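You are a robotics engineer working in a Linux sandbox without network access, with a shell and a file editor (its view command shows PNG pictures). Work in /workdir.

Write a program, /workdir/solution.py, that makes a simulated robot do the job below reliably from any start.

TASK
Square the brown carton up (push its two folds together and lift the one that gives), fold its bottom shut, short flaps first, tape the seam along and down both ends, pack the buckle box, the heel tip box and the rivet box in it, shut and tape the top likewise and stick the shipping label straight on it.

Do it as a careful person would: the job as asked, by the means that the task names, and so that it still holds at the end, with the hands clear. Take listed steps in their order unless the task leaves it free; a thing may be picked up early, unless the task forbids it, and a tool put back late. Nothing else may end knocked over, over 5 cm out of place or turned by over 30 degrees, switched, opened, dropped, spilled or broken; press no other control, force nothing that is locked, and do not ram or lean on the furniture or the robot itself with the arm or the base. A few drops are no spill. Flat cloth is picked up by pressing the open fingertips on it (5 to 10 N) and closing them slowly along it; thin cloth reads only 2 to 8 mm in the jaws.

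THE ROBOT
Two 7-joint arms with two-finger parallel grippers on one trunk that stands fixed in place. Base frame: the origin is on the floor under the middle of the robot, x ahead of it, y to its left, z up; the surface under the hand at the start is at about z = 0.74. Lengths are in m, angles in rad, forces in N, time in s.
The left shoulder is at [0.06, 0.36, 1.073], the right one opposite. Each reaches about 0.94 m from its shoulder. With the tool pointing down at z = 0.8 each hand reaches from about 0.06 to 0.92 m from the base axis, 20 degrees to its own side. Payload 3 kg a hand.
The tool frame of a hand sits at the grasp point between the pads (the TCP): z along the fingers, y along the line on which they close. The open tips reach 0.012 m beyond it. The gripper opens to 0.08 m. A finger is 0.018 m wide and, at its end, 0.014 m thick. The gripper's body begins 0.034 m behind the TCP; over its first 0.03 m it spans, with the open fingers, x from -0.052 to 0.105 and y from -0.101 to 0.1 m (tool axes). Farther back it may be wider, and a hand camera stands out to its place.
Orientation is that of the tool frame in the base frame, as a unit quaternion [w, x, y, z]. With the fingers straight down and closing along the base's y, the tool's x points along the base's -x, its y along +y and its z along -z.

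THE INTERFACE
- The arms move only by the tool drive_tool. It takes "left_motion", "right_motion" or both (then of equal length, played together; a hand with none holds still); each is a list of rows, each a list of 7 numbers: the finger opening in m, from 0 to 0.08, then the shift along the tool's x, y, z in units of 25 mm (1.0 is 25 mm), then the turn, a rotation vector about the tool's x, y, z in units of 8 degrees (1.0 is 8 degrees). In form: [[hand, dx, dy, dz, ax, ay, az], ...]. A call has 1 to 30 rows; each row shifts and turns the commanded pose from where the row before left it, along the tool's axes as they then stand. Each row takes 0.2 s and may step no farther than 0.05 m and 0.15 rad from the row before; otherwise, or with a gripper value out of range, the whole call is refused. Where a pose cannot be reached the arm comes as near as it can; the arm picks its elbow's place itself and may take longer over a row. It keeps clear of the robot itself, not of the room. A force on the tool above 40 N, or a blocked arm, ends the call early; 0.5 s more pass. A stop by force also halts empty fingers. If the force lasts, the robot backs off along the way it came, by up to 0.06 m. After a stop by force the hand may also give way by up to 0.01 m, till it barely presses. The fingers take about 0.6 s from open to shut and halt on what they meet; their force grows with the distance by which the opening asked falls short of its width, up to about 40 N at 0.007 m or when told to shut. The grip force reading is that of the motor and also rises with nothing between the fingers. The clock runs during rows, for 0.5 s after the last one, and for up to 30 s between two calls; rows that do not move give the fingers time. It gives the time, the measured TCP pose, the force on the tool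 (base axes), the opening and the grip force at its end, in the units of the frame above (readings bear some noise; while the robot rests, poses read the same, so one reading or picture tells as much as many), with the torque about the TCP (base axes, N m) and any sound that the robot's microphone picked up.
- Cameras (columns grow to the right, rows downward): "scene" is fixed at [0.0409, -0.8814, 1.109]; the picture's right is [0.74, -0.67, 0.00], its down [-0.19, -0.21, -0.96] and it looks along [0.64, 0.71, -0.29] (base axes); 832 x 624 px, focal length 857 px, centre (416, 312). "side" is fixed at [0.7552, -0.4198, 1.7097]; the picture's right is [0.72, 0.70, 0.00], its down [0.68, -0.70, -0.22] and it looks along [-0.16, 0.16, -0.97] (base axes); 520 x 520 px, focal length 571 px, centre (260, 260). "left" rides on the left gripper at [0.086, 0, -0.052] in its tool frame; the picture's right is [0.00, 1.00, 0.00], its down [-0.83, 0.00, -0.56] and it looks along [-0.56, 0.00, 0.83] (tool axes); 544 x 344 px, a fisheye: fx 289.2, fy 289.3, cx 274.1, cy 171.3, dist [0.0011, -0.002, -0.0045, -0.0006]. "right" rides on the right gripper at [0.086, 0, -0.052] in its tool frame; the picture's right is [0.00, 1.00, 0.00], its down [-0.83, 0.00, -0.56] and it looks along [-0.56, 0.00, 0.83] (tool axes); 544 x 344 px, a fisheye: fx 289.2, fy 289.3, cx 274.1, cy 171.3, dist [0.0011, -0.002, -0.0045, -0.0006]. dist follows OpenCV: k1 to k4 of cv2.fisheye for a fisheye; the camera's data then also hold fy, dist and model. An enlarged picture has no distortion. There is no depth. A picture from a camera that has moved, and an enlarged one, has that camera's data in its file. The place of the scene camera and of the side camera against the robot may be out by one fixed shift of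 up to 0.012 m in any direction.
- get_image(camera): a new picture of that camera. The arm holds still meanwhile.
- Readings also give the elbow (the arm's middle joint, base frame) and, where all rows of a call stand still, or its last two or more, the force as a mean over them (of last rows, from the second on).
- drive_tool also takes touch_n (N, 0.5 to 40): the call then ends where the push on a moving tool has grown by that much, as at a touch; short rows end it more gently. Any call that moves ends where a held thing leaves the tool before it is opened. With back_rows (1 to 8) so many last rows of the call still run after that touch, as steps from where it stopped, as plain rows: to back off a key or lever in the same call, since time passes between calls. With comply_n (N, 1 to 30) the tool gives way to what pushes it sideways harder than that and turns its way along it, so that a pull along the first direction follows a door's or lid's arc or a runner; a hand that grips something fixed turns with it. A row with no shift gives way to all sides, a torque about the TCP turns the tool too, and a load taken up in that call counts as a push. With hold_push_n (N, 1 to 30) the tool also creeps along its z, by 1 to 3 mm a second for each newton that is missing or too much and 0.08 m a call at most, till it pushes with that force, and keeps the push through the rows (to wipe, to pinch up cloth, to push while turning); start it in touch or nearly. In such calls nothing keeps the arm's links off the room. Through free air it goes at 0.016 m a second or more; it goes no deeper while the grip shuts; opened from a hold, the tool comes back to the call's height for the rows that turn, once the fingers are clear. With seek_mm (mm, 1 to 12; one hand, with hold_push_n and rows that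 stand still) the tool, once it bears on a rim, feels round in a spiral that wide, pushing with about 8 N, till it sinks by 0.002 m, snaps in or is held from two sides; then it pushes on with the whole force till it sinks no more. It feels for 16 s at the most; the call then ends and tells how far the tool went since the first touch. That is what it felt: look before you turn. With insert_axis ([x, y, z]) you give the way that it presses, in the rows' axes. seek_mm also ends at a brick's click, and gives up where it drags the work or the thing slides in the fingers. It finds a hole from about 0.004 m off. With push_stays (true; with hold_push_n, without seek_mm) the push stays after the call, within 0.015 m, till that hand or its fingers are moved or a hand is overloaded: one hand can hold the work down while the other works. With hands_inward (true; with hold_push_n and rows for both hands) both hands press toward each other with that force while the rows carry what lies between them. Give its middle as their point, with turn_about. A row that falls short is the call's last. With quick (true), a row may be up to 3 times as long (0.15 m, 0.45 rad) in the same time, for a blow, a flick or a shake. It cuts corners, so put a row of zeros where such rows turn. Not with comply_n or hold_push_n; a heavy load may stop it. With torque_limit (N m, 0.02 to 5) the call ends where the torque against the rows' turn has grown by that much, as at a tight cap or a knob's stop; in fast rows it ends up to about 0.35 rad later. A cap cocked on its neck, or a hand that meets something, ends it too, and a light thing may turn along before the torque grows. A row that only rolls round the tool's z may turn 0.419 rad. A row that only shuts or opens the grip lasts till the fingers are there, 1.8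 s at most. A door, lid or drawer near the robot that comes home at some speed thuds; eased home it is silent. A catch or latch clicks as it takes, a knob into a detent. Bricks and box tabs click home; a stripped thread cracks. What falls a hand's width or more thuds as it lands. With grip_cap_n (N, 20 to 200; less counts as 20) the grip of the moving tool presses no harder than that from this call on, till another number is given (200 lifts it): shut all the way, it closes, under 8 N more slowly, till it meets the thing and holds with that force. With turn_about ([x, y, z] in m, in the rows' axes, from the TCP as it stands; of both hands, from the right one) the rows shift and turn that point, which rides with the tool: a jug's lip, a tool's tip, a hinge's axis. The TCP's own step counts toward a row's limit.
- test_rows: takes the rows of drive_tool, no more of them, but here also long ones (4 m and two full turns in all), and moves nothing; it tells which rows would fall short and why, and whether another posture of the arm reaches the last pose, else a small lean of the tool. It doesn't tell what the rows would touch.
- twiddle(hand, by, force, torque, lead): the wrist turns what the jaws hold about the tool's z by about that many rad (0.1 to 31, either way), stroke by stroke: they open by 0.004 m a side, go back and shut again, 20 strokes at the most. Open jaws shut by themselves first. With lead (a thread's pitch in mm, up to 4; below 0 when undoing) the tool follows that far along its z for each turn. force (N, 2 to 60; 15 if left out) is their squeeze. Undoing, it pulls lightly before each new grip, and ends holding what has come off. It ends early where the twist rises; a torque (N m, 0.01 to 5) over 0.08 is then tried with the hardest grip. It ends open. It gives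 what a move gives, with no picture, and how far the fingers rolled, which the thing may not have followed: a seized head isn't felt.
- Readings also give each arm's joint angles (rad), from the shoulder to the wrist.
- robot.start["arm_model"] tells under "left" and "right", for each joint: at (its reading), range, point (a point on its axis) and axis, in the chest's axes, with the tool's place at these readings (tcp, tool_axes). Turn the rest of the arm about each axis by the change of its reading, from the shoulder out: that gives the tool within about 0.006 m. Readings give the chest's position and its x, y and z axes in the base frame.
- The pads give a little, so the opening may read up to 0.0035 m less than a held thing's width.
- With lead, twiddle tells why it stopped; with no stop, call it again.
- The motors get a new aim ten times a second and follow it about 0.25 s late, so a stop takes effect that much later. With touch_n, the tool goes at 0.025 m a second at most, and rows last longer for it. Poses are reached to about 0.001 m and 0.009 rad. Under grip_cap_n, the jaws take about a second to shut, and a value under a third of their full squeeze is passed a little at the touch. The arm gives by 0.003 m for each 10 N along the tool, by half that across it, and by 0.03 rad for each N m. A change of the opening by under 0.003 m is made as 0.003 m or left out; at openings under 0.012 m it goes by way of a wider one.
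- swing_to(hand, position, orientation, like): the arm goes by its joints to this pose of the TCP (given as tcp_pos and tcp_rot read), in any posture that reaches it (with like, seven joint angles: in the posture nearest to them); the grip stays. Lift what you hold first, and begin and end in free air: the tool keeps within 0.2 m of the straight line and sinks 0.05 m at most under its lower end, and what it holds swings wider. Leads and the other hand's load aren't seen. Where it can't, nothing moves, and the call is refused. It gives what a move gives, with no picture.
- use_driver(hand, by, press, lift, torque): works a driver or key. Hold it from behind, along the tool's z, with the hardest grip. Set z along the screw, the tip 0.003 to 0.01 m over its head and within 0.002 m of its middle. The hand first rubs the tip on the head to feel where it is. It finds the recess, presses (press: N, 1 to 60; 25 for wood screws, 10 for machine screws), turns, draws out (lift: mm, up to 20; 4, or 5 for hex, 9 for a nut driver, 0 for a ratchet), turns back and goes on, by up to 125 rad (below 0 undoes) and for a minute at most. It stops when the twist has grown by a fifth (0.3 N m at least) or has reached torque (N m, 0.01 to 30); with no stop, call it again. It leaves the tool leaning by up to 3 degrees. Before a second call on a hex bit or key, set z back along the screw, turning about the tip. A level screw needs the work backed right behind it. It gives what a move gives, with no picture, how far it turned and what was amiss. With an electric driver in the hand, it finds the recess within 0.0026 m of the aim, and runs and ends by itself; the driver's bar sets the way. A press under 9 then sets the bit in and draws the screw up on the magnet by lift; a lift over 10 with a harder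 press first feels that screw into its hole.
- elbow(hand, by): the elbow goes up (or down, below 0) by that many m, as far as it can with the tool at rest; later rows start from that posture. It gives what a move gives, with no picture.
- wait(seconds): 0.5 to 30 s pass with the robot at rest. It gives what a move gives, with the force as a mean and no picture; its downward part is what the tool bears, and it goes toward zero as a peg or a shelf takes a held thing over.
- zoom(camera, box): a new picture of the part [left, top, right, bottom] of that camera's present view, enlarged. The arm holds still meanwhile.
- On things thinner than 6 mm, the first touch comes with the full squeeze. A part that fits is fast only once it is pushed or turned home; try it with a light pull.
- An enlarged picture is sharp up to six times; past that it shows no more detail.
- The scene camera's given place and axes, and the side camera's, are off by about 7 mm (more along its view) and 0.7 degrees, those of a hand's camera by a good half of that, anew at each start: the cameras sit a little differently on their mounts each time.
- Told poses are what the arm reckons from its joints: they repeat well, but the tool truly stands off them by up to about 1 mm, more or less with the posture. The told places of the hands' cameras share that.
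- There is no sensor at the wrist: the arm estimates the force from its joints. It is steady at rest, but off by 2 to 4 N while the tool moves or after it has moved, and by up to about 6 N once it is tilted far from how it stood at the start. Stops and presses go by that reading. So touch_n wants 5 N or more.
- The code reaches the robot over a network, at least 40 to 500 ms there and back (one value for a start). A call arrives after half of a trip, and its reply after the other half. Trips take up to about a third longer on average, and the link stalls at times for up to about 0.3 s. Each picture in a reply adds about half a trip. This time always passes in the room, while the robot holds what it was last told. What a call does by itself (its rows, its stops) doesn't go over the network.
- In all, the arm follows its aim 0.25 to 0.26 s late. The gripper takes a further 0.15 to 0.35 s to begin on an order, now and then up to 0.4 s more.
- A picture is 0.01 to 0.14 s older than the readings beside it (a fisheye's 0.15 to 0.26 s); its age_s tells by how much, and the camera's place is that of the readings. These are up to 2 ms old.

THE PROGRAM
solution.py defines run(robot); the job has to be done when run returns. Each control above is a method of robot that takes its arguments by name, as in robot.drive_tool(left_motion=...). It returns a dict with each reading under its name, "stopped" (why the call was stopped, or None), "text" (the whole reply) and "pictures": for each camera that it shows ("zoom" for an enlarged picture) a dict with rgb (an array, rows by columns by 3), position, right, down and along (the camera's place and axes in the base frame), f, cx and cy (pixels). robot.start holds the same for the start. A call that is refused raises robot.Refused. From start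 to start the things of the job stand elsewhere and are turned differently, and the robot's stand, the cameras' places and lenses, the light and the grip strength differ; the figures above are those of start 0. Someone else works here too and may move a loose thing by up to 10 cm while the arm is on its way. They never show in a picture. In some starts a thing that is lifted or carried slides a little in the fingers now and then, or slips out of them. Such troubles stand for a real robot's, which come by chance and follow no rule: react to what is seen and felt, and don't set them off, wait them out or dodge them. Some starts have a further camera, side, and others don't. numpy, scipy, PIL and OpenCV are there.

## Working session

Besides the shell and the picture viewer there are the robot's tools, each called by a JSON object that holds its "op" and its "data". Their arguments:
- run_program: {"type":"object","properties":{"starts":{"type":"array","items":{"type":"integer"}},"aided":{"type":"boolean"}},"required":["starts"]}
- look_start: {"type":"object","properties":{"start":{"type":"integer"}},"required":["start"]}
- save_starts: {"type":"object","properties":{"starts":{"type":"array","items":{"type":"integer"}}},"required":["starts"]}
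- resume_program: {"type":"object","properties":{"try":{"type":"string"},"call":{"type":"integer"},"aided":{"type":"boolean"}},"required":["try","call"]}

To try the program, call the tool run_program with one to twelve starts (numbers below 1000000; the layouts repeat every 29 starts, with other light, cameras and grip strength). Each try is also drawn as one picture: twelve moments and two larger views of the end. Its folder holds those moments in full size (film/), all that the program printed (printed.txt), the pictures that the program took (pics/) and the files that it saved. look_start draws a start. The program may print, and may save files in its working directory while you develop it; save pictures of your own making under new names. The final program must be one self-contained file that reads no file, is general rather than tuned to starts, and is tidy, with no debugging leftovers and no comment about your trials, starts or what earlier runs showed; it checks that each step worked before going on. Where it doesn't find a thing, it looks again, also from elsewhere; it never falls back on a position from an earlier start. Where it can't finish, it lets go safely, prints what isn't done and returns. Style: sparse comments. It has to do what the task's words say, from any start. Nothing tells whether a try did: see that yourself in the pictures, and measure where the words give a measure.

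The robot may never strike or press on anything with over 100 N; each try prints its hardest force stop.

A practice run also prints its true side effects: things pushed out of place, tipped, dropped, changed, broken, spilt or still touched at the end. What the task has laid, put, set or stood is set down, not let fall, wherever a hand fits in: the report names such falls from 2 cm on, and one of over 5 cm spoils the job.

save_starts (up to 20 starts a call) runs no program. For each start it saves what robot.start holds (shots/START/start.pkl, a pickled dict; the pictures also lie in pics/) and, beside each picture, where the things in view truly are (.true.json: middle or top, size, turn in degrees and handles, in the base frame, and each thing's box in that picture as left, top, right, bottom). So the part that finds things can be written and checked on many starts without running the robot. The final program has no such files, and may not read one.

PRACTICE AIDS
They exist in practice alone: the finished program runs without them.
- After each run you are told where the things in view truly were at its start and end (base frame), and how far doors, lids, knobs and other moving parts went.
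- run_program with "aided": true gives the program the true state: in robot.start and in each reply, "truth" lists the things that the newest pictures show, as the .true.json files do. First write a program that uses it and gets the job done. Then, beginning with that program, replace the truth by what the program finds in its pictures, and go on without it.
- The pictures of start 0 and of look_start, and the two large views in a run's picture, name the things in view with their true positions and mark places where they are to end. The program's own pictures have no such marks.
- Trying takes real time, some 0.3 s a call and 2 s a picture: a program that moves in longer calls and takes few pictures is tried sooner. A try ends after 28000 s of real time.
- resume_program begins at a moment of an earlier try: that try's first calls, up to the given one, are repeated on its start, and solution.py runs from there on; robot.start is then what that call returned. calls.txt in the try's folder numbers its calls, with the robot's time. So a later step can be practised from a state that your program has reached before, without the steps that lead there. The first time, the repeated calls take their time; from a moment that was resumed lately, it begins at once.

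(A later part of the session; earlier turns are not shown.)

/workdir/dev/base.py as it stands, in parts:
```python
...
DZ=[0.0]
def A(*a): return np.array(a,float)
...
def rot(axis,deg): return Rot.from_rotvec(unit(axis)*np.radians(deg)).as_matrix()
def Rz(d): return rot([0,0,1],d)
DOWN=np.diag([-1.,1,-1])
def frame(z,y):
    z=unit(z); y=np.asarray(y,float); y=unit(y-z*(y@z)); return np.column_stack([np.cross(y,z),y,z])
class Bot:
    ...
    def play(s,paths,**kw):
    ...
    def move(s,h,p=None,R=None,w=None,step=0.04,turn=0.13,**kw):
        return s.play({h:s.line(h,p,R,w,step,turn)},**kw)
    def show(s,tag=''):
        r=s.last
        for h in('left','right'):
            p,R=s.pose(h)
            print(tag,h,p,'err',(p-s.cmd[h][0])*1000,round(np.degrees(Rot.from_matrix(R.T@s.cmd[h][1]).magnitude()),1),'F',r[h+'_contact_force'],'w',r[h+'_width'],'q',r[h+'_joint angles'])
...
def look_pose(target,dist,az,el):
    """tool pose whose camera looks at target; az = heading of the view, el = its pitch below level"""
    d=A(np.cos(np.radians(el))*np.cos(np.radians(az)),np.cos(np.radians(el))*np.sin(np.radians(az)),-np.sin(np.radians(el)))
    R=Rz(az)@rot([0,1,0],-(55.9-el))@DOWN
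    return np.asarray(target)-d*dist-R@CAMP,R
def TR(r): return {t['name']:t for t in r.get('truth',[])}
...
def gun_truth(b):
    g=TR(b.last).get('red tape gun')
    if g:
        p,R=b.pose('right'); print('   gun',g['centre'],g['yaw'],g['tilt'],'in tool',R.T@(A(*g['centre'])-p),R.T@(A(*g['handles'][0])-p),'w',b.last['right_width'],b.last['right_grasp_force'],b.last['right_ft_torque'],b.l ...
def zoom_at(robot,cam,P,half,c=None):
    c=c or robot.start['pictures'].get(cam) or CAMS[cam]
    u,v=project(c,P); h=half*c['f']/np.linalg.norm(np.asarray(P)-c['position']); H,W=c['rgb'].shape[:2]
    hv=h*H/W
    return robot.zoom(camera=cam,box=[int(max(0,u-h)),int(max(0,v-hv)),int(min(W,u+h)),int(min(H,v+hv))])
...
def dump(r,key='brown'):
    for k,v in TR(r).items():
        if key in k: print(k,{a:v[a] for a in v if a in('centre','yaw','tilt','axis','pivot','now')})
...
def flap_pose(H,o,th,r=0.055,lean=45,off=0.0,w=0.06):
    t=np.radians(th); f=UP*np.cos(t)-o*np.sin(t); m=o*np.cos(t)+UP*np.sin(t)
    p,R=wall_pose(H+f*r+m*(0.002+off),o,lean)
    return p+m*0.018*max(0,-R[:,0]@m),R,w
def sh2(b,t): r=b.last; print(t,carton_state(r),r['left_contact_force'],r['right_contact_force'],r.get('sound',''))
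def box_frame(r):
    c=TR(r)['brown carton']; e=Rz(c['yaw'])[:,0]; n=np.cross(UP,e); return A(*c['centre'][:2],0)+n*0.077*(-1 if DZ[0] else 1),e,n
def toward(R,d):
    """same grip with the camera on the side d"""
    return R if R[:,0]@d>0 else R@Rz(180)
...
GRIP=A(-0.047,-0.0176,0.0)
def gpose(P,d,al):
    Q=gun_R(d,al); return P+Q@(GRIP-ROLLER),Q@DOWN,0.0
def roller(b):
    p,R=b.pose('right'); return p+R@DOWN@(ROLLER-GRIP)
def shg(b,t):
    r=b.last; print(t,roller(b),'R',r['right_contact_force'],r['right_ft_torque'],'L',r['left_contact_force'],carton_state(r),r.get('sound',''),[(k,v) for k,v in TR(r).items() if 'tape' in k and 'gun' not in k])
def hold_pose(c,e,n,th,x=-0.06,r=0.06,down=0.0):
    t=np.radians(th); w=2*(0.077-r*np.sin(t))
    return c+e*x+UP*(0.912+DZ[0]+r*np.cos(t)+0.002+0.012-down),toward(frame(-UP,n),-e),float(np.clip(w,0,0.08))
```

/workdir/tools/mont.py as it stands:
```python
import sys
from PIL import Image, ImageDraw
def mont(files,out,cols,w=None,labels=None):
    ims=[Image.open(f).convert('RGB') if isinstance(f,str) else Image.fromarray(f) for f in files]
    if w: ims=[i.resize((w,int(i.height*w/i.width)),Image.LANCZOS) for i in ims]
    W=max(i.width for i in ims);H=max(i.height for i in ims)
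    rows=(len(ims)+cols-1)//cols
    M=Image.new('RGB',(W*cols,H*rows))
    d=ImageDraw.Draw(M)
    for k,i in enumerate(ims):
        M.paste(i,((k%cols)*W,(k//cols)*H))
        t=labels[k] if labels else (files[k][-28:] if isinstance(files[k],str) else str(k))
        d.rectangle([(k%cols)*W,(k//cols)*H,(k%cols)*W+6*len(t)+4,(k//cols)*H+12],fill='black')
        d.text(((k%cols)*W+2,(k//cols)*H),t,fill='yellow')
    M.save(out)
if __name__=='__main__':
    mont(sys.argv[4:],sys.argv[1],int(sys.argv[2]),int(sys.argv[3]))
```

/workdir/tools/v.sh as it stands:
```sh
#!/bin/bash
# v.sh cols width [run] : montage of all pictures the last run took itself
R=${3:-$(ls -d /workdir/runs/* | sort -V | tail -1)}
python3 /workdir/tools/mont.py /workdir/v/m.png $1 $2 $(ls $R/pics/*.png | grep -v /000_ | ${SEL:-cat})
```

{"op": "resume_program", "data": {"try": "039_start0", "call": 321, "aided": true}}

```text
start 0: the program ran to its end; ended at 694 s after 27 calls; force stops 0; side effects: none; picture: runs/040_start0/film.png
truly, at the start (base frame, m): brown carton middle [0.55, -0.288, 0.742], turned -98.0 degrees; buckle box middle [0.436, 0.031, 0.766], turned 101.0 degrees; brown carton inside top [0.509, -0.282, 0.818], turned -98.0 degrees; heel tip box middle [0.522, 0.048, 0.767], turned 101.0 degrees; rivet box middle [0.604, 0.064, 0.764], turned 101.0 degrees; shipping label middle [0.722, -0.034, 0.815], turned -91.0 degrees; brown carton front bottom flap middle [0.465, -0.275, 0.742], turned to 0.0 degrees (shut 90.0, open 0.0); brown carton left bottom flap middle [0.473, -0.246, 0.748], turned to 0.0 degrees (shut 90.0, open 0.0); brown carton back bottom flap middle [0.444, -0.424, 0.751], turned to 0.0 degrees (shut 90.0, open 0.0);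 brown carton right bottom flap middle [0.443, -0.454, 0.744], turned to -0.0 degrees (shut 90.0, open 0.0); brown carton left wall middle [0.555, -0.258, 0.748], turned to 2.0 degrees (shut 90.0, open 0.0); brown carton back wall middle [0.529, -0.436, 0.751], turned to 178.0 degrees (shut 90.0, open 0.0); brown carton right wall middle [0.525, -0.466, 0.744], turned to 2.0 degrees (shut 90.0, open 0.0); order board middle [0.521, 0.038, 0.744], turned 11.0 degrees; brown carton left top flap middle [0.636, -0.269, 0.748], turned to 0.0 degrees (shut 90.0, open 0.0); brown carton front top flap middle [0.636, -0.3, 0.742], turned to 0.0 degrees (shut 90.0, open 0.0)
truly, at the end (base frame, m): brown carton middle [0.528, -0.328, 0.79], turned 180.0 degrees; buckle box middle [0.529, -0.251, 0.762], turned 90.0 degrees; brown carton inside top [0.528, -0.251, 0.748], turned 180.0 degrees; heel tip box middle [0.585, -0.253, 0.766], turned 90.0 degrees; rivet box middle [0.449, -0.252, 0.763], turned 95.0 degrees; shipping label middle [0.722, -0.034, 0.815], turned -91.0 degrees; brown carton front top flap middle [0.528, -0.328, 0.876], turned to -0.4 degrees (shut 90.0, open 0.0); brown carton left top flap middle [0.6, -0.251, 0.85], turned to 64.9 degrees (shut 90.0, open 0.0); brown carton right top flap middle [0.455, -0.251, 0.851], turned to 63.9 degrees (shut 90.0, open 0.0); brown carton back top flap middle [0.528, -0.175, 0.876], turned to 0.3 degrees (shut 90.0, open 0.0); brown carton left wall middle [0.635, -0.251, 0.79], turned to 89.8 degrees (shut 90.0, open 0.0); brown carton right wall middle [0.421, -0.251, 0.79], turned to 89.8 degrees (shut 90.0, open 0.0); brown carton front bottom flap middle [0.528, -0.29, 0.742], turned to 90.0 degrees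 (shut 90.0, open 0.0); brown carton back wall middle [0.528, -0.174, 0.79], turned to 90.2 degrees (shut 90.0, open 0.0); brown carton left bottom flap middle [0.596, -0.251, 0.745], turned to 89.7 degrees (shut 90.0, open 0.0); brown carton right bottom flap middle [0.459, -0.251, 0.745], turned to 89.7 degrees (shut 90.0, open 0.0)
truly, parts that move: brown carton front bottom flap turns from 90 (shut) to 0 (open) degrees: 0 at the start, 0 to 90 on the way, 90 at the end; brown carton left bottom flap turns from 90 (shut) to 0 (open) degrees: 0 at the start, 0 to 89.7 on the way, 89.7 at the end; brown carton back bottom flap turns from 90 (shut) to 0 (open) degrees: 0 at the start, 0 to 90 on the way, 90 at the end; brown carton right bottom flap turns from 90 (shut) to 0 (open) degrees: -0 at the start, -0 to 89.7 on the way, 89.7 at the end; brown carton left wall turns from 90 (shut) to 0 (open) degrees: 2 at the start, 2 to 89.8 on the way, 89.8 at the end; brown carton back wall turns from 90 (shut) to 0 (open) degrees: 178 at the start, 90.2 to 178 on the way, 90.2 at the end; brown carton right wall turns from 90 (shut) to 0 (open) degrees: 2 at the start, 2 to 89.8 on the way, 89.8 at the end; brown carton left top flap turns from 90 (shut) to 0 (open) degrees: 0 at the start, -1.6 to 109.7 on the way, 64.9 at the end
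0.6, 0.0, 1.1] 
60 C[0.607, -0.253, 0.79] yaw-91.0 tilt90 rw89.8 | B: l89.7 r89.7 b90.0 | T: l55.6 r56.1 f0.8 b0.3  [0.6, 6.4, 0.0] [-4.1, -5.9, 2.5] 
115 C[0.607, -0.253, 0.79] yaw-91.0 tilt90 rw89.8 | B: l89.7 r89.7 b90.0 | T: l109.4 r107.7 f0.8 b0.3  [1.5, 1.6, 3.5] [-0.6, 0.8, 3.5] 
 left [ 0.5062 -0.1887  0.8385] err [ 0.0952 -0.8861  3.0362] 0.2 F [1.5, 1.6, 3.5] w 0.0 q [0.499, 0.738, 0.438, 1.815, 1.025, 0.246, -0.218]
 right [ 0.5046 -0.312   0.8385] err [0.6738 0.6258 3.0362] 0.4 F [-0.6, 0.8, 3.5] w 0.0 q [0.159, 0.267, -0.239, 2.447, 1.127, 0.888, -1.007]
50 C[0.607, -0.253, 0.79] yaw-91.0 tilt90 rw89.8 | B: l89.7 r89.7 b90.0 | T: l65.0 r64.1 f0.8 b0.3  [1.0, 1.1, -1.1] [-1.9, 0.6, 0.1] 
free C[0.607, -0.253, 0.79] yaw-91.0 tilt90 rw89.8 | B: l89.7 r89.7 | T: l65.0 r64.1 f0.8 b0.3  [1.4, -0.2, -1.6] [-1.0, 0.9, -0.3] 
[ 0.53   -0.2517  0.    ] [-0.0175 -0.9998  0.    ]
buckle box {'centre': [0.53, -0.25, 0.761], 'yaw': 179.0, 'tilt': 0}
heel tip box {'centre': [0.533, -0.195, 0.766], 'yaw': 179.0, 'tilt': 0}
rivet box {'centre': [0.53, -0.331, 0.763], 'yaw': -176.0, 'tilt': 0}
 left [0.4993 0.0988 1.0508] err [-0.7 -1.2  0.8] 0.3 F [2.1, 2.1, -1.9] w 0.0301 q [0.188, -0.091, 0.342, 2.224, 0.033, 1.004, 0.513]
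 right [ 0.6072 -0.2509  0.9721] err [0.1883 0.7562 0.6   ] 0.2 F [0.3, -0.9, -0.5] w 0.0301 q [0.3, 0.148, -0.106, 2.15, 0.023, 0.841, -1.389]
pinch C[0.607, -0.253, 0.79] yaw-91.0 tilt90 rw89.8 | B: l89.7 r89.7 f90.0 | T: l65.0 r64.1 f-0.2 b0.3  [-1.6, -0.3, 0.6] [-0.1, -0.13, 0.08] 0.0032 [ 0.3  0.3 -0.1  2.2  0.1  0.7 -1.4] 
-15 C[0.605, -0.273, 0.791] yaw-105.0 tilt91 rw89.8 | B: l89.7 r89.7 f90.0 | T: l65.0 r64.0 f-0.4 b0.3  [0.8, -0.2, -0.3] [0.02, 0.07, 0.15] 0.0032 [ 0.4  0.3 -0.2  2.2  0.1  0.7 -1.2] 
-30 C[0.596, -0.292, 0.792] yaw-120.0 tilt91 rw89.8 | B: l89.7 r89.7 f90.0 | T: l64.9 r64.0 f-0.6 b0.3  [0.8, 0.1, -3.8] [-0.46, 0.16, 0.16] 0.0032 [ 0.4  0.3 -0.2  2.3  0.1  0.6 -1. ] 
-60 C[0.567, -0.32, 0.792] yaw-150.0 tilt91 rw89.8 | B: l89.7 r89.7 f90.0 | T: l64.9 r64.0 f-0.5 b0.3  [0.2, -0.4, -3.3] [-0.38, 0.48, 0.34] 0.0032 [ 0.4  0.2 -0.3  2.4  0.1  0.6 -0.5] 
-90 C[0.528, -0.327, 0.791] yaw180.0 tilt91 rw89.8 | B: l89.7 r89.7 f90.0 | T: l64.9 r64.0 f-0.8 b0.3  [-0.5, 0.9, -4.4] [-0.08, -0.52, 0.11] 0.0032 [ 0.4  0.1 -0.4  2.5  0.1  0.6  0. ] 
up C[0.528, -0.328, 0.79] yaw180.0 tilt90 rw89.8 | B: l89.7 r89.7 f90.0 | T: l64.9 r63.9 f-0.4 b0.3  [0.8, 1.0, -0.3] [-0.25, 0.0, -0.02] 0.0304 [ 0.4 -0.1 -0.4  2.4 -0.1  0.8  0.1]
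```

```bash
cd /workdir; tools/v.sh 2 500;  cut -c1-220 runs/040_start0/printed.txt | head -40
```

```text
[ 0.531 -0.251  0.   ] [ 0. -1.  0.] [ 1.  0. -0.]
[ 0.     -0.2588 -0.9659]
in C[0.608, -0.251, 0.79] yaw-90.0 tilt90 rw89.8 | B: r89.7 f90.0 b90.0 | T: l-1.5 r0.1 f0.8 b0.3  [0.7, 1.4, -2.0] [-0.17, 0.16, -0.05] 0.0444 [ 0.8  1.   0.3  1.  -0.1  0.9  0.9] 
drop C[0.607, -0.252, 0.79] yaw-91.0 tilt90 rw89.8 | B: r89.7 f90.0 b90.0 | T: l-1.4 r-0.6 f0.8 b0.3  [0.8, 1.8, -0.6] [-0.19, 0.17, -0.18] 0.0525 [ 0.8  1.   0.3  1.  -0.1  0.9  0.9] 
buckle box {'centre': [0.53, -0.25, 0.762], 'yaw': 179.0, 'tilt': 0}
heel tip box {'centre': [0.532, -0.194, 0.766], 'yaw': 180.0, 'tilt': 0}
rivet box {'centre': [0.53, -0.33, 0.763], 'yaw': -176.0, 'tilt': 0}
[ 0.53   -0.2507  0.    ] [-0.0175 -0.9998  0.    ]
 left [ 0.5085 -0.0844  0.9696] err [ 0.5632 -1.5394  0.1   ] 0.5 F [-0.2, -0.1, -1.2] w 0.0035 q [0.206, 0.297, 0.546, 2.133, 1.141, 0.476, -0.298]
 right [ 0.503  -0.4174  0.9707] err [0.9057 0.1791 1.2   ] 0.3 F [-1.8, -0.1, 0.3] w 0.0 q [0.024, 0.028, -0.419, 2.365, 0.789, 1.232, -0.84]
near C[0.607, -0.252, 0.79] yaw-91.0 tilt90 rw89.8 | B: l89.7 r89.7 b90.0 | T: l-1.4 r-0.6 f0.8 b0.3  [1.5, -0.9, -0.2] [-0.6, 0.0, 1.1] 
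60 C[0.607, -0.253, 0.79] yaw-91.0 tilt90 rw89.8 | B: l89.7 r89.7 b90.0 | T: l55.6 r56.1 f0.8 b0.3  [0.6, 6.4, 0.0] [-4.1, -5.9, 2.5] 
115 C[0.607, -0.253, 0.79] yaw-91.0 tilt90 rw89.8 | B: l89.7 r89.7 b90.0 | T: l109.4 r107.7 f0.8 b0.3  [1.5, 1.6, 3.5] [-0.6, 0.8, 3.5] 
 left [ 0.5062 -0.1887  0.8385] err [ 0.0952 -0.8861  3.0362] 0.2 F [1.5, 1.6, 3.5] w 0.0 q [0.499, 0.738, 0.438, 1.815, 1.025, 0.246, -0.218]
 right [ 0.5046 -0.312   0.8385] err [0.6738 0.6258 3.0362] 0.4 F [-0.6, 0.8, 3.5] w 0.0 q [0.159, 0.267, -0.239, 2.447, 1.127, 0.888, -1.007]
50 C[0.607, -0.253, 0.79] yaw-91.0 tilt90 rw89.8 | B: l89.7 r89.7 b90.0 | T: l65.0 r64.1 f0.8 b0.3  [1.0, 1.1, -1.1] [-1.9, 0.6, 0.1] 
free C[0.607, -0.253, 0.79] yaw-91.0 tilt90 rw89.8 | B: l89.7 r89.7 | T: l65.0 r64.1 f0.8 b0.3  [1.4, -0.2, -1.6] [-1.0, 0.9, -0.3] 
[ 0.53   -0.2517  0.    ] [-0.0175 -0.9998  0.    ]
buckle box {'centre': [0.53, -0.25, 0.761], 'yaw': 179.0, 'tilt': 0}
heel tip box {'centre': [0.533, -0.195, 0.766], 'yaw': 179.0, 'tilt': 0}
rivet box {'centre': [0.53, -0.331, 0.763], 'yaw': -176.0, 'tilt': 0}
 left [0.4993 0.0988 1.0508] err [-0.7 -1.2  0.8] 0.3 F [2.1, 2.1, -1.9] w 0.0301 q [0.188, -0.091, 0.342, 2.224, 0.033, 1.004, 0.513]
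 right [ 0.6072 -0.2509  0.9721] err [0.1883 0.7562 0.6   ] 0.2 F [0.3, -0.9, -0.5] w 0.0301 q [0.3, 0.148, -0.106, 2.15, 0.023, 0.841, -1.389]
pinch C[0.607, -0.253, 0.79] yaw-91.0 tilt90 rw89.8 | B: l89.7 r89.7 f90.0 | T: l65.0 r64.1 f-0.2 b0.3  [-1.6, -0.3, 0.6] [-0.1, -0.13, 0.08] 0.0032 [ 0.3  0.3 -0.1  2.2  0.1  0.7 -1.4] 
-15 C[0.605, -0.273, 0.791] yaw-105.0 tilt91 rw89.8 | B: l89.7 r89.7 f90.0 | T: l65.0 r64.0 f-0.4 b0.3  [0.8, -0.2, -0.3] [0.02, 0.07, 0.15] 0.0032 [ 0.4  0.3 -0.2  2.2  0.1  0.7 -1.2] 
-30 C[0.596, -0.292, 0.792] yaw-120.0 tilt91 rw89.8 | B: l89.7 r89.7 f90.0 | T: l64.9 r64.0 f-0.6 b0.3  [0.8, 0.1, -3.8] [-0.46, 0.16, 0.16] 0.0032 [ 0.4  0.3 -0.2  2.3  0.1  0.6 -1. ] 
-60 C[0.567, -0.32, 0.792] yaw-150.0 tilt91 rw89.8 | B: l89.7 r89.7 f90.0 | T: l64.9 r64.0 f-0.5 b0.3  [0.2, -0.4, -3.3] [-0.38, 0.48, 0.34] 0.0032 [ 0.4  0.2 -0.3  2.4  0.1  0.6 -0.5] 
-90 C[0.528, -0.327, 0.791] yaw180.0 tilt91 rw89.8 | B: l89.7 r89.7 f90.0 | T: l64.9 r64.0 f-0.8 b0.3  [-0.5, 0.9, -4.4] [-0.08, -0.52, 0.11] 0.0032 [ 0.4  0.1 -0.4  2.5  0.1  0.6  0. ] 
up C[0.528, -0.328, 0.79] yaw180.0 tilt90 rw89.8 | B: l89.7 r89.7 f90.0 | T: l64.9 r63.9 f-0.4 b0.3  [0.8, 1.0, -0.3] [-0.25, 0.0, -0.02] 0.0304 [ 0.4 -0.1 -0.4  2.4 -0.1  0.8  0.1] 
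```

```bash
cd /workdir
cat > dev/e1.py <<'EOF'
def run(robot):
    b=Bot(robot); b.w['left']=0.03; b.w['right']=0.03; dz=DZ[0]=-0.0735
    X,Y=A(1,0,0),A(0,1,0)
    def sh(t): sh2(b,t)
    c,e,n=A(0.528,-0.251,0),X,Y; Z=UP*dz
    R=toward(frame(-UP,e),-n); P=c-n*0.04+UP*(0.908+0.012-0.001)+Z
    H=c+n*0.077+UP*0.912+Z; RL=toward(frame(e,n),UP); g=UP*0.055-e*0.097
    b.move('left',A(0.48,0.0,1.05),Rz(-90)@DOWN); b.show()
    b.move('left',H+g-e*0.04+UP*0.12+n*0.05,RL); b.show()
    b.move('left',H+g-e*0.04,RL,0.03); sh('left')
    b.move('right',P+UP*0.13,R,0.08); b.move('right',P+UP*0.045); b.move('right',P,step=0.005); sh('hold')
    b.move('left',H+g,step=0.01); b.move('left',w=0.0,grip_cap_n=40); b.move('left'); sh('pinch')
    def roll(a0,a1):
        b.play({'left':[(H+rot(e,t)@g,rot(e,t)@RL,0.0) for t in np.linspace(a0,a1,int(abs(a1-a0)/3)+2)[1:]]}); sh(a1)
    roll(0,40)
    b.move('right',P+UP*0.04,step=0.01); sh('let go'); b.move('right',P+UP*0.13); sh('up')
    roll(40,68); b.show()
    H2=c-n*0.077+UP*0.912+Z
    def pose(t,off=0): return flap_pose(H2,-n,t,0.062,45,off,0.04)
    p,R,w=pose(0,0.04); b.move('right',p+UP*0.08,R,w); b.move('right',*pose(0,0.015))
    def arc(a0,a1):
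        b.play({'right':[pose(t) for t in np.linspace(a0,a1,int(abs(a1-a0)/3)+2)[1:]]}); sh(a1)
    arc(-10,30); arc(30,90); robot.get_image(camera='scene')
    b.last=robot.wait(seconds=3)
    arc(90,40); b.move('right',b.cmd['right'][0]+UP*0.1-n*0.15); sh('right out')
    roll(68,40); b.move('left',w=0.025); sh('open')
    b.move('left',b.cmd['left'][0]+rot(e,40)@UP*0.04-e*0.01,step=0.01); sh('left out')
    b.move('left',b.cmd['left'][0]+UP*0.1)
    c,e,n=box_frame(robot.get_image(camera='side')); print(c,e); e,n=-e,-n
    p,R,w=hold_pose(c,e,n,30); b.move('left',p+UP*0.15+n*0.1,Rz(-90)@DOWN); b.move('left',p+UP*0.1,R); b.show(); sh('swung')
    b.move('left',p+UP*0.02,R,w)
    for a0,a1 in((30,60),(60,90)):
        b.play({'left':[hold_pose(c,e,n,t) for t in np.linspace(a0,a1,7)[1:]]}); sh(a1)
    b.move('left',*hold_pose(c,e,n,90,down=0.003)); sh('press')
    r=robot.get_image(camera='side'); c,e,n=box_frame(r); e,n=-e,-n; g=TR(r)['red tape gun']; print(g)
    G=A(*g['centre']); Rg=Rz(g['yaw']); R=Rg@DOWN
    b.move('right',G+Rg@GRIP+UP*0.15,R,0.06); b.move('right',G+Rg@GRIP)
    b.move('right',w=0.0,grip_cap_n=200); b.move('right'); b.move('right',b.cmd['right'][0]+UP*0.03,step=0.005)
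    b.move('right',b.cmd['right'][0]+UP*0.2,step=0.03); gun_truth(b); robot.get_image(camera='right')
    P=c+e*(0.107+0.03)+UP*0.865+Z
    b.move('right',*gpose(P+UP*0.1-n*0.15,-e,95),step=0.03,turn=0.1); b.show()
    b.move('right',*gpose(P+UP*0.1,-e,95),step=0.03); b.move('right',*gpose(P,-e,95),step=0.02); shg(b,'ready'); b.show()
    robot.get_image(camera='scene'); robot.get_image(camera='right')
    off=A(0.001,-0.002,0.003)
    def go(x,z,al=95,step=0.005):
        P0=go.P; a0=go.a; P=c+e*x+UP*z+off+Z; k=int(max(np.linalg.norm(P-P0)/step,abs(al-a0)/3))+1
        b.play({'right':[gpose(P0+(P-P0)*i/k,-e,a0+(al-a0)*i/k) for i in range(1,k+1)]}); go.P,go.a=P,al; shg(b,f'{x:.4f},{z:.3f},{al}')
    go.P=P; go.a=95
    go(0.116,0.865); go(0.116,0.905); go(0.116,0.915); go(0.112,0.921); go(0.104,0.922); go(0.04,0.922)
    p,R=b.cmd['left']; b.move('left',p+UP*0.03,step=0.01); b.move('left',p+UP*0.05+n*0.2); shg(b,'left off')
    go(-0.02,0.922,75); go(-0.085,0.922,42)
    P=c+e*0.055+n*0.05+UP*0.926+Z; R=rot(e,-20)@toward(frame(-UP,e),n)
    b.move('left',P+UP*0.05+n*0.12,R,0.05); b.move('left',P+UP*0.03); b.move('left',P-UP*0.001,step=0.005); shg(b,'left on')
    go(-0.108,0.922,42); go(-0.118,0.919,42); go(-0.122,0.912,42); go(-0.120,0.903,42); go(-0.1165,0.895,42); go(-0.1165,0.865,42); go(-0.1175,0.865,60)
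    robot.get_image(camera='scene')
    go(-0.14,0.87,60); robot.get_image(camera='right')
    b.move('right',*gpose(c-e*0.14+UP*0.88-n*0.15+Z,-e,60),step=0.02)
    b.move('left',b.cmd['left'][0]+UP*0.03,step=0.01); b.move('left',b.cmd['left'][0]+UP*0.08+n*0.12)
    b.move('right',*gpose(c-e*0.05+UP*0.92-n*0.25,-e,60),step=0.02); R=Rg@DOWN
    b.move('right',G+Rg@GRIP+UP*0.2,R,step=0.03,turn=0.1); b.move('right',G+Rg@GRIP+UP*0.02,step=0.02); b.move('right',G+Rg@GRIP,step=0.004); gun_truth(b)
    b.move('right',w=0.05); b.move('right',G+Rg@GRIP+UP*0.25)
    r=robot.get_image(camera='side'); dump(r,'tape'); dump(r,'label')
    L=A(0.722,-0.034,0.815)
    for az,el in((0,60),(-60,35)):
        b.move('left',*look_pose(L,0.22,az,el)); cam=robot.get_image(camera='left')['pictures']['left']; zoom_at(robot,'left',L,0.1,cam)
EOF
cat dev/base.py dev/cam.py dev/e1.py > solution.py; tail -1 runs/040_start0/calls.txt
```

```text
348 693.4 s get_image
```

{"op": "resume_program", "data": {"try": "040_start0", "call": 348, "aided": true}}

```text
start 0: the program crashed; ended at 770 s after 33 calls; force stops 0; side effects: ct carton back top is still touched; ct carton front top is still touched; picture: runs/041_start0/film.png
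truly, at the start (base frame, m): brown carton middle [0.55, -0.288, 0.742], turned -98.0 degrees; buckle box middle [0.436, 0.031, 0.766], turned 101.0 degrees; brown carton inside top [0.509, -0.282, 0.818], turned -98.0 degrees; heel tip box middle [0.522, 0.048, 0.767], turned 101.0 degrees; rivet box middle [0.604, 0.064, 0.764], turned 101.0 degrees; shipping label middle [0.722, -0.034, 0.815], turned -91.0 degrees; brown carton front bottom flap middle [0.465, -0.275, 0.742], turned to 0.0 degrees (shut 90.0, open 0.0); brown carton left bottom flap middle [0.473, -0.246, 0.748], turned to 0.0 degrees (shut 90.0, open 0.0); brown carton back bottom flap middle [0.444, -0.424, 0.751], turned to 0.0 degrees (shut 90.0, open 0.0); brown carton right bottom flap middle [0.443, -0.454, 0.744], turned to -0.0 degrees (shut 90.0, open 0.0); brown carton left wall middle [0.555, -0.258, 0.748], turned to 2.0 degrees (shut 90.0, open 0.0); brown carton back wall middle [0.529, -0.436, 0.751], turned to 178.0 degrees (shut 90.0, open 0.0); brown carton right wall middle [0.525, -0.466, 0.744], turned to 2.0 degrees (shut 90.0, open 0.0); order board middle [0.521, 0.038, 0.744], turned 11.0 degrees; brown carton left top flap middle [0.636, -0.269, 0.748], turned to 0.0 degrees (shut 90.0, open 0.0); brown carton front top flap middle [0.636, -0.3, 0.742], turned to 0.0 degrees (shut 90.0, open 0.0)
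truly, at the end (base frame, m): brown carton middle [0.529, -0.326, 0.79], turned -180.0 degrees; rivet box middle [0.449, -0.251, 0.763], turned 95.0 degrees; shipping label middle [0.722, -0.034, 0.815], turned -91.0 degrees; brown carton right top flap middle [0.459, -0.25, 0.834], turned to 89.5 degrees (shut 90.0, open 0.0); brown carton front top flap middle [0.528, -0.288, 0.84], turned to 86.5 degrees (shut 90.0, open 0.0); brown carton back top flap middle [0.527, -0.21, 0.84], turned to 86.9 degrees (shut 90.0, open 0.0); brown carton right wall middle [0.421, -0.25, 0.79], turned to 89.8 degrees (shut 90.0, open 0.0); brown carton back wall middle [0.527, -0.172, 0.79], turned to 90.2 degrees (shut 90.0, open 0.0); brown carton left top flap middle [0.597, -0.249, 0.834], turned to 89.5 degrees (shut 90.0, open 0.0); brown carton back bottom flap middle [0.527, -0.211, 0.742], turned to 90.0 degrees (shut 90.0, open 0.0); brown carton front bottom flap middle [0.528, -0.288, 0.742], turned to 90.0 degrees (shut 90.0, open 0.0); brown carton left wall middle [0.635, -0.248, 0.79], turned to 89.8 degrees (shut 90.0, open 0.0); order board middle [0.521, 0.038, 0.744], turned 11.0 degrees; red tape gun middle [0.59, -0.685, 0.769], turned -3.0 degrees; label feeder middle [0.76, -0.035, 0.777], turned -91.0 degrees; carton leaflet middle [0.906, -0.349, 0.873], turned -87.0 degrees
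truly, parts that move: brown carton front bottom flap turns from 90 (shut) to 0 (open) degrees: 0 at the start, 0 to 90 on the way, 90 at the end; brown carton left bottom flap turns from 90 (shut) to 0 (open) degrees: 0 at the start, 0 to 89.7 on the way, 89.7 at the end; brown carton back bottom flap turns from 90 (shut) to 0 (open) degrees: 0 at the start, 0 to 90 on the way, 90 at the end; brown carton right bottom flap turns from 90 (shut) to 0 (open) degrees: -0 at the start, -0 to 89.7 on the way, 89.7 at the end; brown carton left wall turns from 90 (shut) to 0 (open) degrees: 2 at the start, 2 to 89.8 on the way, 89.8 at the end; brown carton back wall turns from 90 (shut) to 0 (open) degrees: 178 at the start, 90.2 to 178 on the way, 90.2 at the end; brown carton right wall turns from 90 (shut) to 0 (open) degrees: 2 at the start, 2 to 89.8 on the way, 89.8 at the end; brown carton left top flap turns from 90 (shut) to 0 (open) degrees: 0 at the start, -1.5 to 109.7 on the way, 89.5 at the end
.9754] err [-0.4  0.2 -0.1] 0.2 F [0.5, 0.0, -0.4] w 0.0798 q [0.593, -0.098, -0.447, 2.443, -0.058, 0.785, -1.379]
30 C[0.529, -0.324, 0.79] yaw-180.0 tilt90 rw89.8 | B: r89.7 f90.0 b90.0 | T: l88.2 r88.3 f23.9 b67.6  [2.7, 3.8, 0.9] [-1.2, -5.3, 2.5] 
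90 C[0.529, -0.324, 0.79] yaw-180.0 tilt90 rw89.8 | B: r89.7 f90.0 b90.0 | T: l89.4 r89.3 f84.6 b67.6  [3.0, 4.3, 0.7] [-2.7, -4.8, 6.2] 
40 C[0.529, -0.324, 0.79] yaw-180.0 tilt90 rw89.8 | B: r89.7 f90.0 b90.0 | T: l88.2 r88.3 f47.8 b67.4  [3.3, 2.8, 0.2] [-1.2, 0.6, -0.5] 
right out C[0.529, -0.325, 0.79] yaw-180.0 tilt90 rw89.8 | B: r89.7 f90.0 b90.0 | T: l88.2 r88.3 f47.8 b67.2  [3.8, 1.5, 0.5] [-1.1, 0.2, 1.3] 
40 C[0.528, -0.325, 0.79] yaw-180.0 tilt90 rw89.8 | B: r89.7 f90.0 b90.0 | T: l86.7 r86.4 f45.9 b40.0  [3.7, -1.0, 1.7] [-1.6, 0.2, 2.1] 
open C[0.528, -0.325, 0.79] yaw-180.0 tilt90 rw89.8 | B: r89.7 f90.0 b90.0 | T: l86.6 r86.4 f45.6 b38.8  [3.0, -0.4, 0.3] [-1.6, 0.2, 2.1] 
left out C[0.528, -0.325, 0.79] yaw-180.0 tilt90 rw89.8 | B: r89.7 f90.0 b90.0 | T: l86.6 r86.4 f45.6 b38.8  [4.1, 0.1, -0.9] [-1.6, 0.2, 2.1] 
[ 0.528 -0.248  0.   ] [-1. -0.  0.]
 left [ 0.4673 -0.2476  1.0049] err [-0.7     0.4     0.4385] 0.0 F [0.6, 3.1, 0.4] w 0.0252 q [0.658, 0.695, 0.464, 1.293, -0.311, 1.223, 1.133]
 right [ 0.5269 -0.4542  0.9894] err [-1.1     0.3285 -0.0017] 0.1 F [-1.0, -1.0, 1.3] w 0.0395 q [0.4, 0.147, -0.873, 2.21, 0.805, 1.382, -2.445]
swung C[0.528, -0.325, 0.79] yaw-180.0 tilt90 rw89.8 | B: r89.7 f90.0 b90.0 | T: l86.6 r86.4 f45.6 b38.8  [0.6, 3.1, 0.4] [-1.0, -1.0, 1.3] 
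60 C[0.528, -0.326, 0.79] yaw-180.0 tilt90 rw89.8 | B: r89.7 f90.0 b90.0 | T: l87.6 r87.6 f57.2 b56.9  [-0.1, 2.6, 3.1] [-1.7, -0.5, -0.2] 
90 C[0.529, -0.326, 0.79] yaw-180.0 tilt90 rw89.8 | B: r89.7 f90.0 b90.0 | T: l89.3 r89.3 f83.5 b83.8  [0.5, 1.7, 8.9] [-1.5, -0.4, -0.2] 
press C[0.529, -0.326, 0.79] yaw-180.0 tilt90 rw89.8 | B: r89.7 f90.0 b90.0 | T: l89.5 r89.5 f86.5 b86.9  [0.3, 1.8, 9.2] [-1.4, -0.3, -0.2] 
Traceback (most recent call last):
  File "solution.py", line 196, in run
    r=robot.get_image(camera='side'); c,e,n=box_frame(r); e,n=-e,-n; g=TR(r)['red tape gun']; print(g)
                                                                       ~~~~~^^^^^^^^^^^^^^^^
KeyError: 'red tape gun'
```

```bash
cd /workdir; tools/v.sh 3 500;  sed -e 's/tilt90.*| T:/T:/' runs/041_start0/printed.txt | cut -c1-200 | head -70
```

```text
 left [ 0.4797 -0.0004  1.0507] err [-0.3 -0.4  0.7] 0.4 F [1.9, 2.7, -1.2] w 0.0301 q [0.304, 0.038, 0.41, 2.079, -0.017, 1.026, -0.855]
 right [ 0.5301 -0.3282  0.9943] err [-0.2  0.1  0. ] 0.0 F [-1.2, 0.4, -0.2] w 0.0304 q [0.422, -0.133, -0.354, 2.428, -0.058, 0.84, 0.108]
 left [ 0.3914 -0.1236  1.0141] err [0.4 0.4 0.6] 0.2 F [2.8, 1.3, -0.7] w 0.0301 q [0.787, 0.312, 0.529, 2.267, -1.888, 1.543, -0.614]
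 right [ 0.5302 -0.3282  0.9943] err [-0.1  0.1  0. ] 0.0 F [-0.9, 0.7, 0.2] w 0.0304 q [0.422, -0.133, -0.354, 2.428, -0.056, 0.84, 0.108]
left C[0.528, -0.328, 0.79] yaw180.0 T: l64.9 r63.9 f-0.4 b0.3  [3.3, 1.1, 0.3] [0.1, 0.7, 0.2] 
hold C[0.528, -0.328, 0.79] yaw180.0 T: l90.7 r90.9 f-0.4 b0.3  [3.3, 0.0, -0.9] [-0.5, 0.8, 3.7] 
pinch C[0.528, -0.328, 0.79] yaw180.0 T: l90.8 r91.0 f-0.4 b-0.6  [3.2, -0.7, 0.4] [-0.2, 0.7, 3.5] 
40 C[0.528, -0.328, 0.79] yaw180.0 T: l90.8 r91.0 f-0.4 b38.3  [2.6, -0.4, 1.9] [0.1, 1.0, 3.3] 
let go C[0.528, -0.328, 0.79] yaw180.0 T: l85.7 r85.9 f-0.4 b38.8  [3.0, 0.0, 3.0] [-0.6, -0.7, -1.4] 
up C[0.528, -0.328, 0.79] yaw180.0 T: l85.7 r85.9 f-0.4 b38.9  [3.4, 0.0, 3.1] [0.5, -0.1, -0.4] 
68 C[0.527, -0.327, 0.79] yaw180.0 T: l88.2 r88.3 f-0.4 b67.0  [3.7, -1.1, 1.9] [0.5, 0.0, -0.4] 
 left [ 0.4317 -0.2242  0.8597] err [0.7    0.7951 0.5966] 0.7 F [3.7, -1.1, 1.9] w 0.0032 q [1.002, 0.881, 0.318, 1.754, -2.011, 1.583, -1.758]
 right [ 0.5276 -0.2908  0.9754] err [-0.4  0.2 -0.1] 0.2 F [0.5, 0.0, -0.4] w 0.0798 q [0.593, -0.098, -0.447, 2.443, -0.058, 0.785, -1.379]
30 C[0.529, -0.324, 0.79] yaw-180.0 T: l88.2 r88.3 f23.9 b67.6  [2.7, 3.8, 0.9] [-1.2, -5.3, 2.5] 
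90 C[0.529, -0.324, 0.79] yaw-180.0 T: l89.4 r89.3 f84.6 b67.6  [3.0, 4.3, 0.7] [-2.7, -4.8, 6.2] 
40 C[0.529, -0.324, 0.79] yaw-180.0 T: l88.2 r88.3 f47.8 b67.4  [3.3, 2.8, 0.2] [-1.2, 0.6, -0.5] 
right out C[0.529, -0.325, 0.79] yaw-180.0 T: l88.2 r88.3 f47.8 b67.2  [3.8, 1.5, 0.5] [-1.1, 0.2, 1.3] 
40 C[0.528, -0.325, 0.79] yaw-180.0 T: l86.7 r86.4 f45.9 b40.0  [3.7, -1.0, 1.7] [-1.6, 0.2, 2.1] 
open C[0.528, -0.325, 0.79] yaw-180.0 T: l86.6 r86.4 f45.6 b38.8  [3.0, -0.4, 0.3] [-1.6, 0.2, 2.1] 
left out C[0.528, -0.325, 0.79] yaw-180.0 T: l86.6 r86.4 f45.6 b38.8  [4.1, 0.1, -0.9] [-1.6, 0.2, 2.1] 
[ 0.528 -0.248  0.   ] [-1. -0.  0.]
 left [ 0.4673 -0.2476  1.0049] err [-0.7     0.4     0.4385] 0.0 F [0.6, 3.1, 0.4] w 0.0252 q [0.658, 0.695, 0.464, 1.293, -0.311, 1.223, 1.133]
 right [ 0.5269 -0.4542  0.9894] err [-1.1     0.3285 -0.0017] 0.1 F [-1.0, -1.0, 1.3] w 0.0395 q [0.4, 0.147, -0.873, 2.21, 0.805, 1.382, -2.445]
swung C[0.528, -0.325, 0.79] yaw-180.0 T: l86.6 r86.4 f45.6 b38.8  [0.6, 3.1, 0.4] [-1.0, -1.0, 1.3] 
60 C[0.528, -0.326, 0.79] yaw-180.0 T: l87.6 r87.6 f57.2 b56.9  [-0.1, 2.6, 3.1] [-1.7, -0.5, -0.2] 
90 C[0.529, -0.326, 0.79] yaw-180.0 T: l89.3 r89.3 f83.5 b83.8  [0.5, 1.7, 8.9] [-1.5, -0.4, -0.2] 
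press C[0.529, -0.326, 0.79] yaw-180.0 T: l89.5 r89.5 f86.5 b86.9  [0.3, 1.8, 9.2] [-1.4, -0.3, -0.2] 
Traceback (most recent call last):
  File "solution.py", line 196, in run
    r=robot.get_image(camera='side'); c,e,n=box_frame(r); e,n=-e,-n; g=TR(r)['red tape gun']; print(g)
                                                                       ~~~~~^^^^^^^^^^^^^^^^
KeyError: 'red tape gun'
```

```bash
cd /workdir; python3 - <<'EOF'
s=open('/workdir/dev/e1.py').read()
i=s.index("    R=toward(frame(-UP,e),-n); P=c-n*0.04"); j=s.index("    G=A(*g['centre'])")
s=s[:i]+"    c=A(0.528,-0.249,0); b.w['left']=0.034; b.w['right']=0.04; g=dict(centre=[0.59,-0.685,0.769],yaw=-3)\n"+s[j:]
s=s.replace("shg(b,f'{x:.4f},{z:.3f},{al}')","print(x,z,al,roller(b)-c-Z,b.last['right_contact_force'],b.last['right_ft_torque'][1],b.last['left_contact_force'],TR(b.last).get('brown carton',{}).get('centre'))")
s=s.replace("; b.show()","").replace("; shg(b,'ready')","").replace("; shg(b,'left off')","").replace("shg(b,'left on')","print(b.last['left_contact_force'])")
open('/workdir/dev/e1.py','w').write(s)
EOF
cat dev/base.py dev/cam.py dev/e1.py > solution.py; tail -1 runs/041_start0/calls.txt
```

```text
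381 769.4 s get_image
```

{"op": "resume_program", "data": {"try": "041_start0", "call": 381, "aided": true}}

```text
start 0: the program ran to its end; ended at 864 s after 51 calls; force stops 0; side effects: none; picture: runs/042_start0/film.png
truly, at the start (base frame, m): brown carton middle [0.55, -0.288, 0.742], turned -98.0 degrees; buckle box middle [0.436, 0.031, 0.766], turned 101.0 degrees; brown carton inside top [0.509, -0.282, 0.818], turned -98.0 degrees; heel tip box middle [0.522, 0.048, 0.767], turned 101.0 degrees; rivet box middle [0.604, 0.064, 0.764], turned 101.0 degrees; shipping label middle [0.722, -0.034, 0.815], turned -91.0 degrees; brown carton front bottom flap middle [0.465, -0.275, 0.742], turned to 0.0 degrees (shut 90.0, open 0.0); brown carton left bottom flap middle [0.473, -0.246, 0.748], turned to 0.0 degrees (shut 90.0, open 0.0); brown carton back bottom flap middle [0.444, -0.424, 0.751], turned to 0.0 degrees (shut 90.0, open 0.0); brown carton right bottom flap middle [0.443, -0.454, 0.744], turned to -0.0 degrees (shut 90.0, open 0.0); brown carton left wall middle [0.555, -0.258, 0.748], turned to 2.0 degrees (shut 90.0, open 0.0); brown carton back wall middle [0.529, -0.436, 0.751], turned to 178.0 degrees (shut 90.0, open 0.0); brown carton right wall middle [0.525, -0.466, 0.744], turned to 2.0 degrees (shut 90.0, open 0.0); order board middle [0.521, 0.038, 0.744], turned 11.0 degrees; brown carton left top flap middle [0.636, -0.269, 0.748], turned to 0.0 degrees (shut 90.0, open 0.0); brown carton front top flap middle [0.636, -0.3, 0.742], turned to 0.0 degrees (shut 90.0, open 0.0)
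truly, at the end (base frame, m): brown carton middle [0.529, -0.326, 0.79], turned -180.0 degrees; shipping label middle [0.722, -0.034, 0.815], turned -91.0 degrees; label feeder middle [0.76, -0.035, 0.777], turned -91.0 degrees; order board middle [0.521, 0.038, 0.744], turned 11.0 degrees; red tape gun middle [0.592, -0.686, 0.769], turned -3.0 degrees; brown carton back wall middle [0.528, -0.173, 0.79], turned to 90.2 degrees (shut 90.0, open 0.0); brown carton back top flap middle [0.528, -0.211, 0.838], turned to 89.6 degrees (shut 90.0, open 0.0); brown carton left top flap middle [0.597, -0.249, 0.834], turned to 89.7 degrees (shut 90.0, open 0.0); brown carton left wall middle [0.635, -0.249, 0.79], turned to 89.8 degrees (shut 90.0, open 0.0); brown carton back bottom flap middle [0.528, -0.211, 0.742], turned to 90.0 degrees (shut 90.0, open 0.0); brown carton front top flap middle [0.529, -0.288, 0.838], turned to 89.6 degrees (shut 90.0, open 0.0); brown carton right top flap middle [0.46, -0.25, 0.834], turned to 89.7 degrees (shut 90.0, open 0.0); brown carton right wall middle [0.422, -0.25, 0.79], turned to 89.8 degrees (shut 90.0, open 0.0); folded blue t-shirt middle [0.704, 0.438, 0.777], turned -89.0 degrees; folded blue t-shirt middle [0.712, 0.441, 0.757], turned -91.0 degrees; shirt board middle [0.69, 0.44, 0.744], turned -90.0 degrees
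truly, parts that move: brown carton front bottom flap turns from 90 (shut) to 0 (open) degrees: 0 at the start, 0 to 90 on the way, 90 at the end; brown carton left bottom flap turns from 90 (shut) to 0 (open) degrees: 0 at the start, 0 to 89.7 on the way, 89.7 at the end; brown carton back bottom flap turns from 90 (shut) to 0 (open) degrees: 0 at the start, 0 to 90 on the way, 90 at the end; brown carton right bottom flap turns from 90 (shut) to 0 (open) degrees: -0 at the start, -0 to 89.7 on the way, 89.7 at the end; brown carton left wall turns from 90 (shut) to 0 (open) degrees: 2 at the start, 2 to 89.8 on the way, 89.8 at the end; brown carton back wall turns from 90 (shut) to 0 (open) degrees: 178 at the start, 90.2 to 178 on the way, 90.2 at the end; brown carton right wall turns from 90 (shut) to 0 (open) degrees: 2 at the start, 2 to 89.8 on the way, 89.8 at the end; brown carton left top flap turns from 90 (shut) to 0 (open) degrees: 0 at the start, 0 to 90.8 on the way, 89.7 at the end
   gun [0.59, -0.684, 0.999] -3.0 0 in tool [-0.0465  0.0183  0.0007] [0.0467 0.0005 0.0005] w 0.022 39.8 [-0.11, 0.34, 0.03] [-0.2, -0.2, -4.7]
0.116 0.865 95 [ 0.1209 -0.0015  0.866 ] [0.3, 1.5, -1.4] -0.59 [0.5, 0.9, 6.2] [0.529, -0.326, 0.79]
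0.116 0.905 95 [ 0.1209 -0.0018  0.9061] [0.0, 0.9, -2.6] -0.57 [0.3, 1.0, 6.4] [0.529, -0.326, 0.79]
0.116 0.915 95 [ 0.1168 -0.0026  0.9162] [-2.5, 1.2, -2.0] -0.05 [0.2, 1.1, 6.5] [0.529, -0.326, 0.79]
0.112 0.921 95 [ 0.1126 -0.003   0.9228] [-2.8, 1.0, -3.3] -0.16 [0.6, 1.1, 6.1] [0.529, -0.326, 0.79]
0.104 0.922 95 [ 0.1058 -0.0022  0.9239] [-2.5, 1.4, -0.2] -0.28 [1.2, 0.1, 4.6] [0.529, -0.326, 0.79]
0.04 0.922 95 [ 0.041  -0.0018  0.9244] [-3.0, 0.8, 1.2] 0.07 [0.5, 0.3, 3.8] [0.529, -0.326, 0.79]
-0.02 0.922 75 [-0.0178 -0.0022  0.9245] [-1.4, 1.6, 5.5] -0.18 [1.1, 1.1, -0.7] [0.529, -0.326, 0.79]
-0.085 0.922 42 [-0.0817 -0.0024  0.9255] [-3.3, 0.9, 2.7] -0.28 [0.0, 1.6, -0.8] [0.529, -0.326, 0.79]
[-2.2, 5.2, 12.5]
-0.108 0.922 42 [-0.1095 -0.0023  0.9222] [-5.9, 0.7, 3.2] 0.03 [-1.7, 4.9, 12.3] [0.529, -0.326, 0.79]
-0.118 0.919 42 [-0.1195 -0.0023  0.919 ] [-2.4, 0.5, -2.0] 0.11 [-2.9, 5.0, 13.5] [0.529, -0.326, 0.79]
-0.122 0.912 42 [-0.1222 -0.0024  0.9124] [-3.6, 1.5, -2.2] 0.08 [-2.9, 5.8, 13.6] [0.529, -0.326, 0.79]
-0.12 0.903 42 [-0.1204 -0.0019  0.9037] [-4.6, 1.1, -0.8] 0.34 [-2.1, 4.7, 12.7] [0.529, -0.326, 0.79]
-0.1165 0.895 42 [-0.1188 -0.0017  0.8942] [-8.5, 0.7, -2.2] 0.75 [-1.0, 4.4, 12.6] [0.529, -0.326, 0.79]
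-0.1165 0.865 42 [-0.1184 -0.002   0.8648] [-6.4, 2.3, -2.1] 0.44 [-1.3, 4.3, 13.0] [0.529, -0.326, 0.79]
-0.1175 0.865 60 [-0.1212 -0.0027  0.866 ] [-10.6, 0.8, 0.1] 0.98 [0.9, 2.5, 11.8] [0.529, -0.326, 0.79]
-0.14 0.87 60 [-0.1382 -0.0032  0.8714] [-3.2, 1.2, -2.7] 0.15 [0.4, 3.3, 12.4] [0.529, -0.326, 0.79]
   gun [0.592, -0.686, 0.769] -3.0 0 in tool [-0.0472  0.0177  0.0011] [ 0.0471  0.0011 -0.0001] w 0.022 40.1 [-0.02, -0.11, 0.26] [0.2, -0.6, -1.2]
red tape gun {'centre': [0.592, -0.686, 0.769], 'yaw': -3.0, 'tilt': 0}
shipping label {'centre': [0.722, -0.034, 0.815], 'yaw': -91.0, 'tilt': 0}
label feeder {'centre': [0.76, -0.035, 0.777], 'yaw': -91.0, 'tilt': 0}
```

```bash
cd /workdir; tools/v.sh 3 520;  cut -c1-200 runs/042_start0/printed.txt | head -8
```

```text
   gun [0.59, -0.684, 0.999] -3.0 0 in tool [-0.0465  0.0183  0.0007] [0.0467 0.0005 0.0005] w 0.022 39.8 [-0.11, 0.34, 0.03] [-0.2, -0.2, -4.7]
0.116 0.865 95 [ 0.1209 -0.0015  0.866 ] [0.3, 1.5, -1.4] -0.59 [0.5, 0.9, 6.2] [0.529, -0.326, 0.79]
0.116 0.905 95 [ 0.1209 -0.0018  0.9061] [0.0, 0.9, -2.6] -0.57 [0.3, 1.0, 6.4] [0.529, -0.326, 0.79]
0.116 0.915 95 [ 0.1168 -0.0026  0.9162] [-2.5, 1.2, -2.0] -0.05 [0.2, 1.1, 6.5] [0.529, -0.326, 0.79]
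0.112 0.921 95 [ 0.1126 -0.003   0.9228] [-2.8, 1.0, -3.3] -0.16 [0.6, 1.1, 6.1] [0.529, -0.326, 0.79]
0.104 0.922 95 [ 0.1058 -0.0022  0.9239] [-2.5, 1.4, -0.2] -0.28 [1.2, 0.1, 4.6] [0.529, -0.326, 0.79]
0.04 0.922 95 [ 0.041  -0.0018  0.9244] [-3.0, 0.8, 1.2] 0.07 [0.5, 0.3, 3.8] [0.529, -0.326, 0.79]
-0.02 0.922 75 [-0.0178 -0.0022  0.9245] [-1.4, 1.6, 5.5] -0.18 [1.1, 1.1, -0.7] [0.529, -0.326, 0.79]
```

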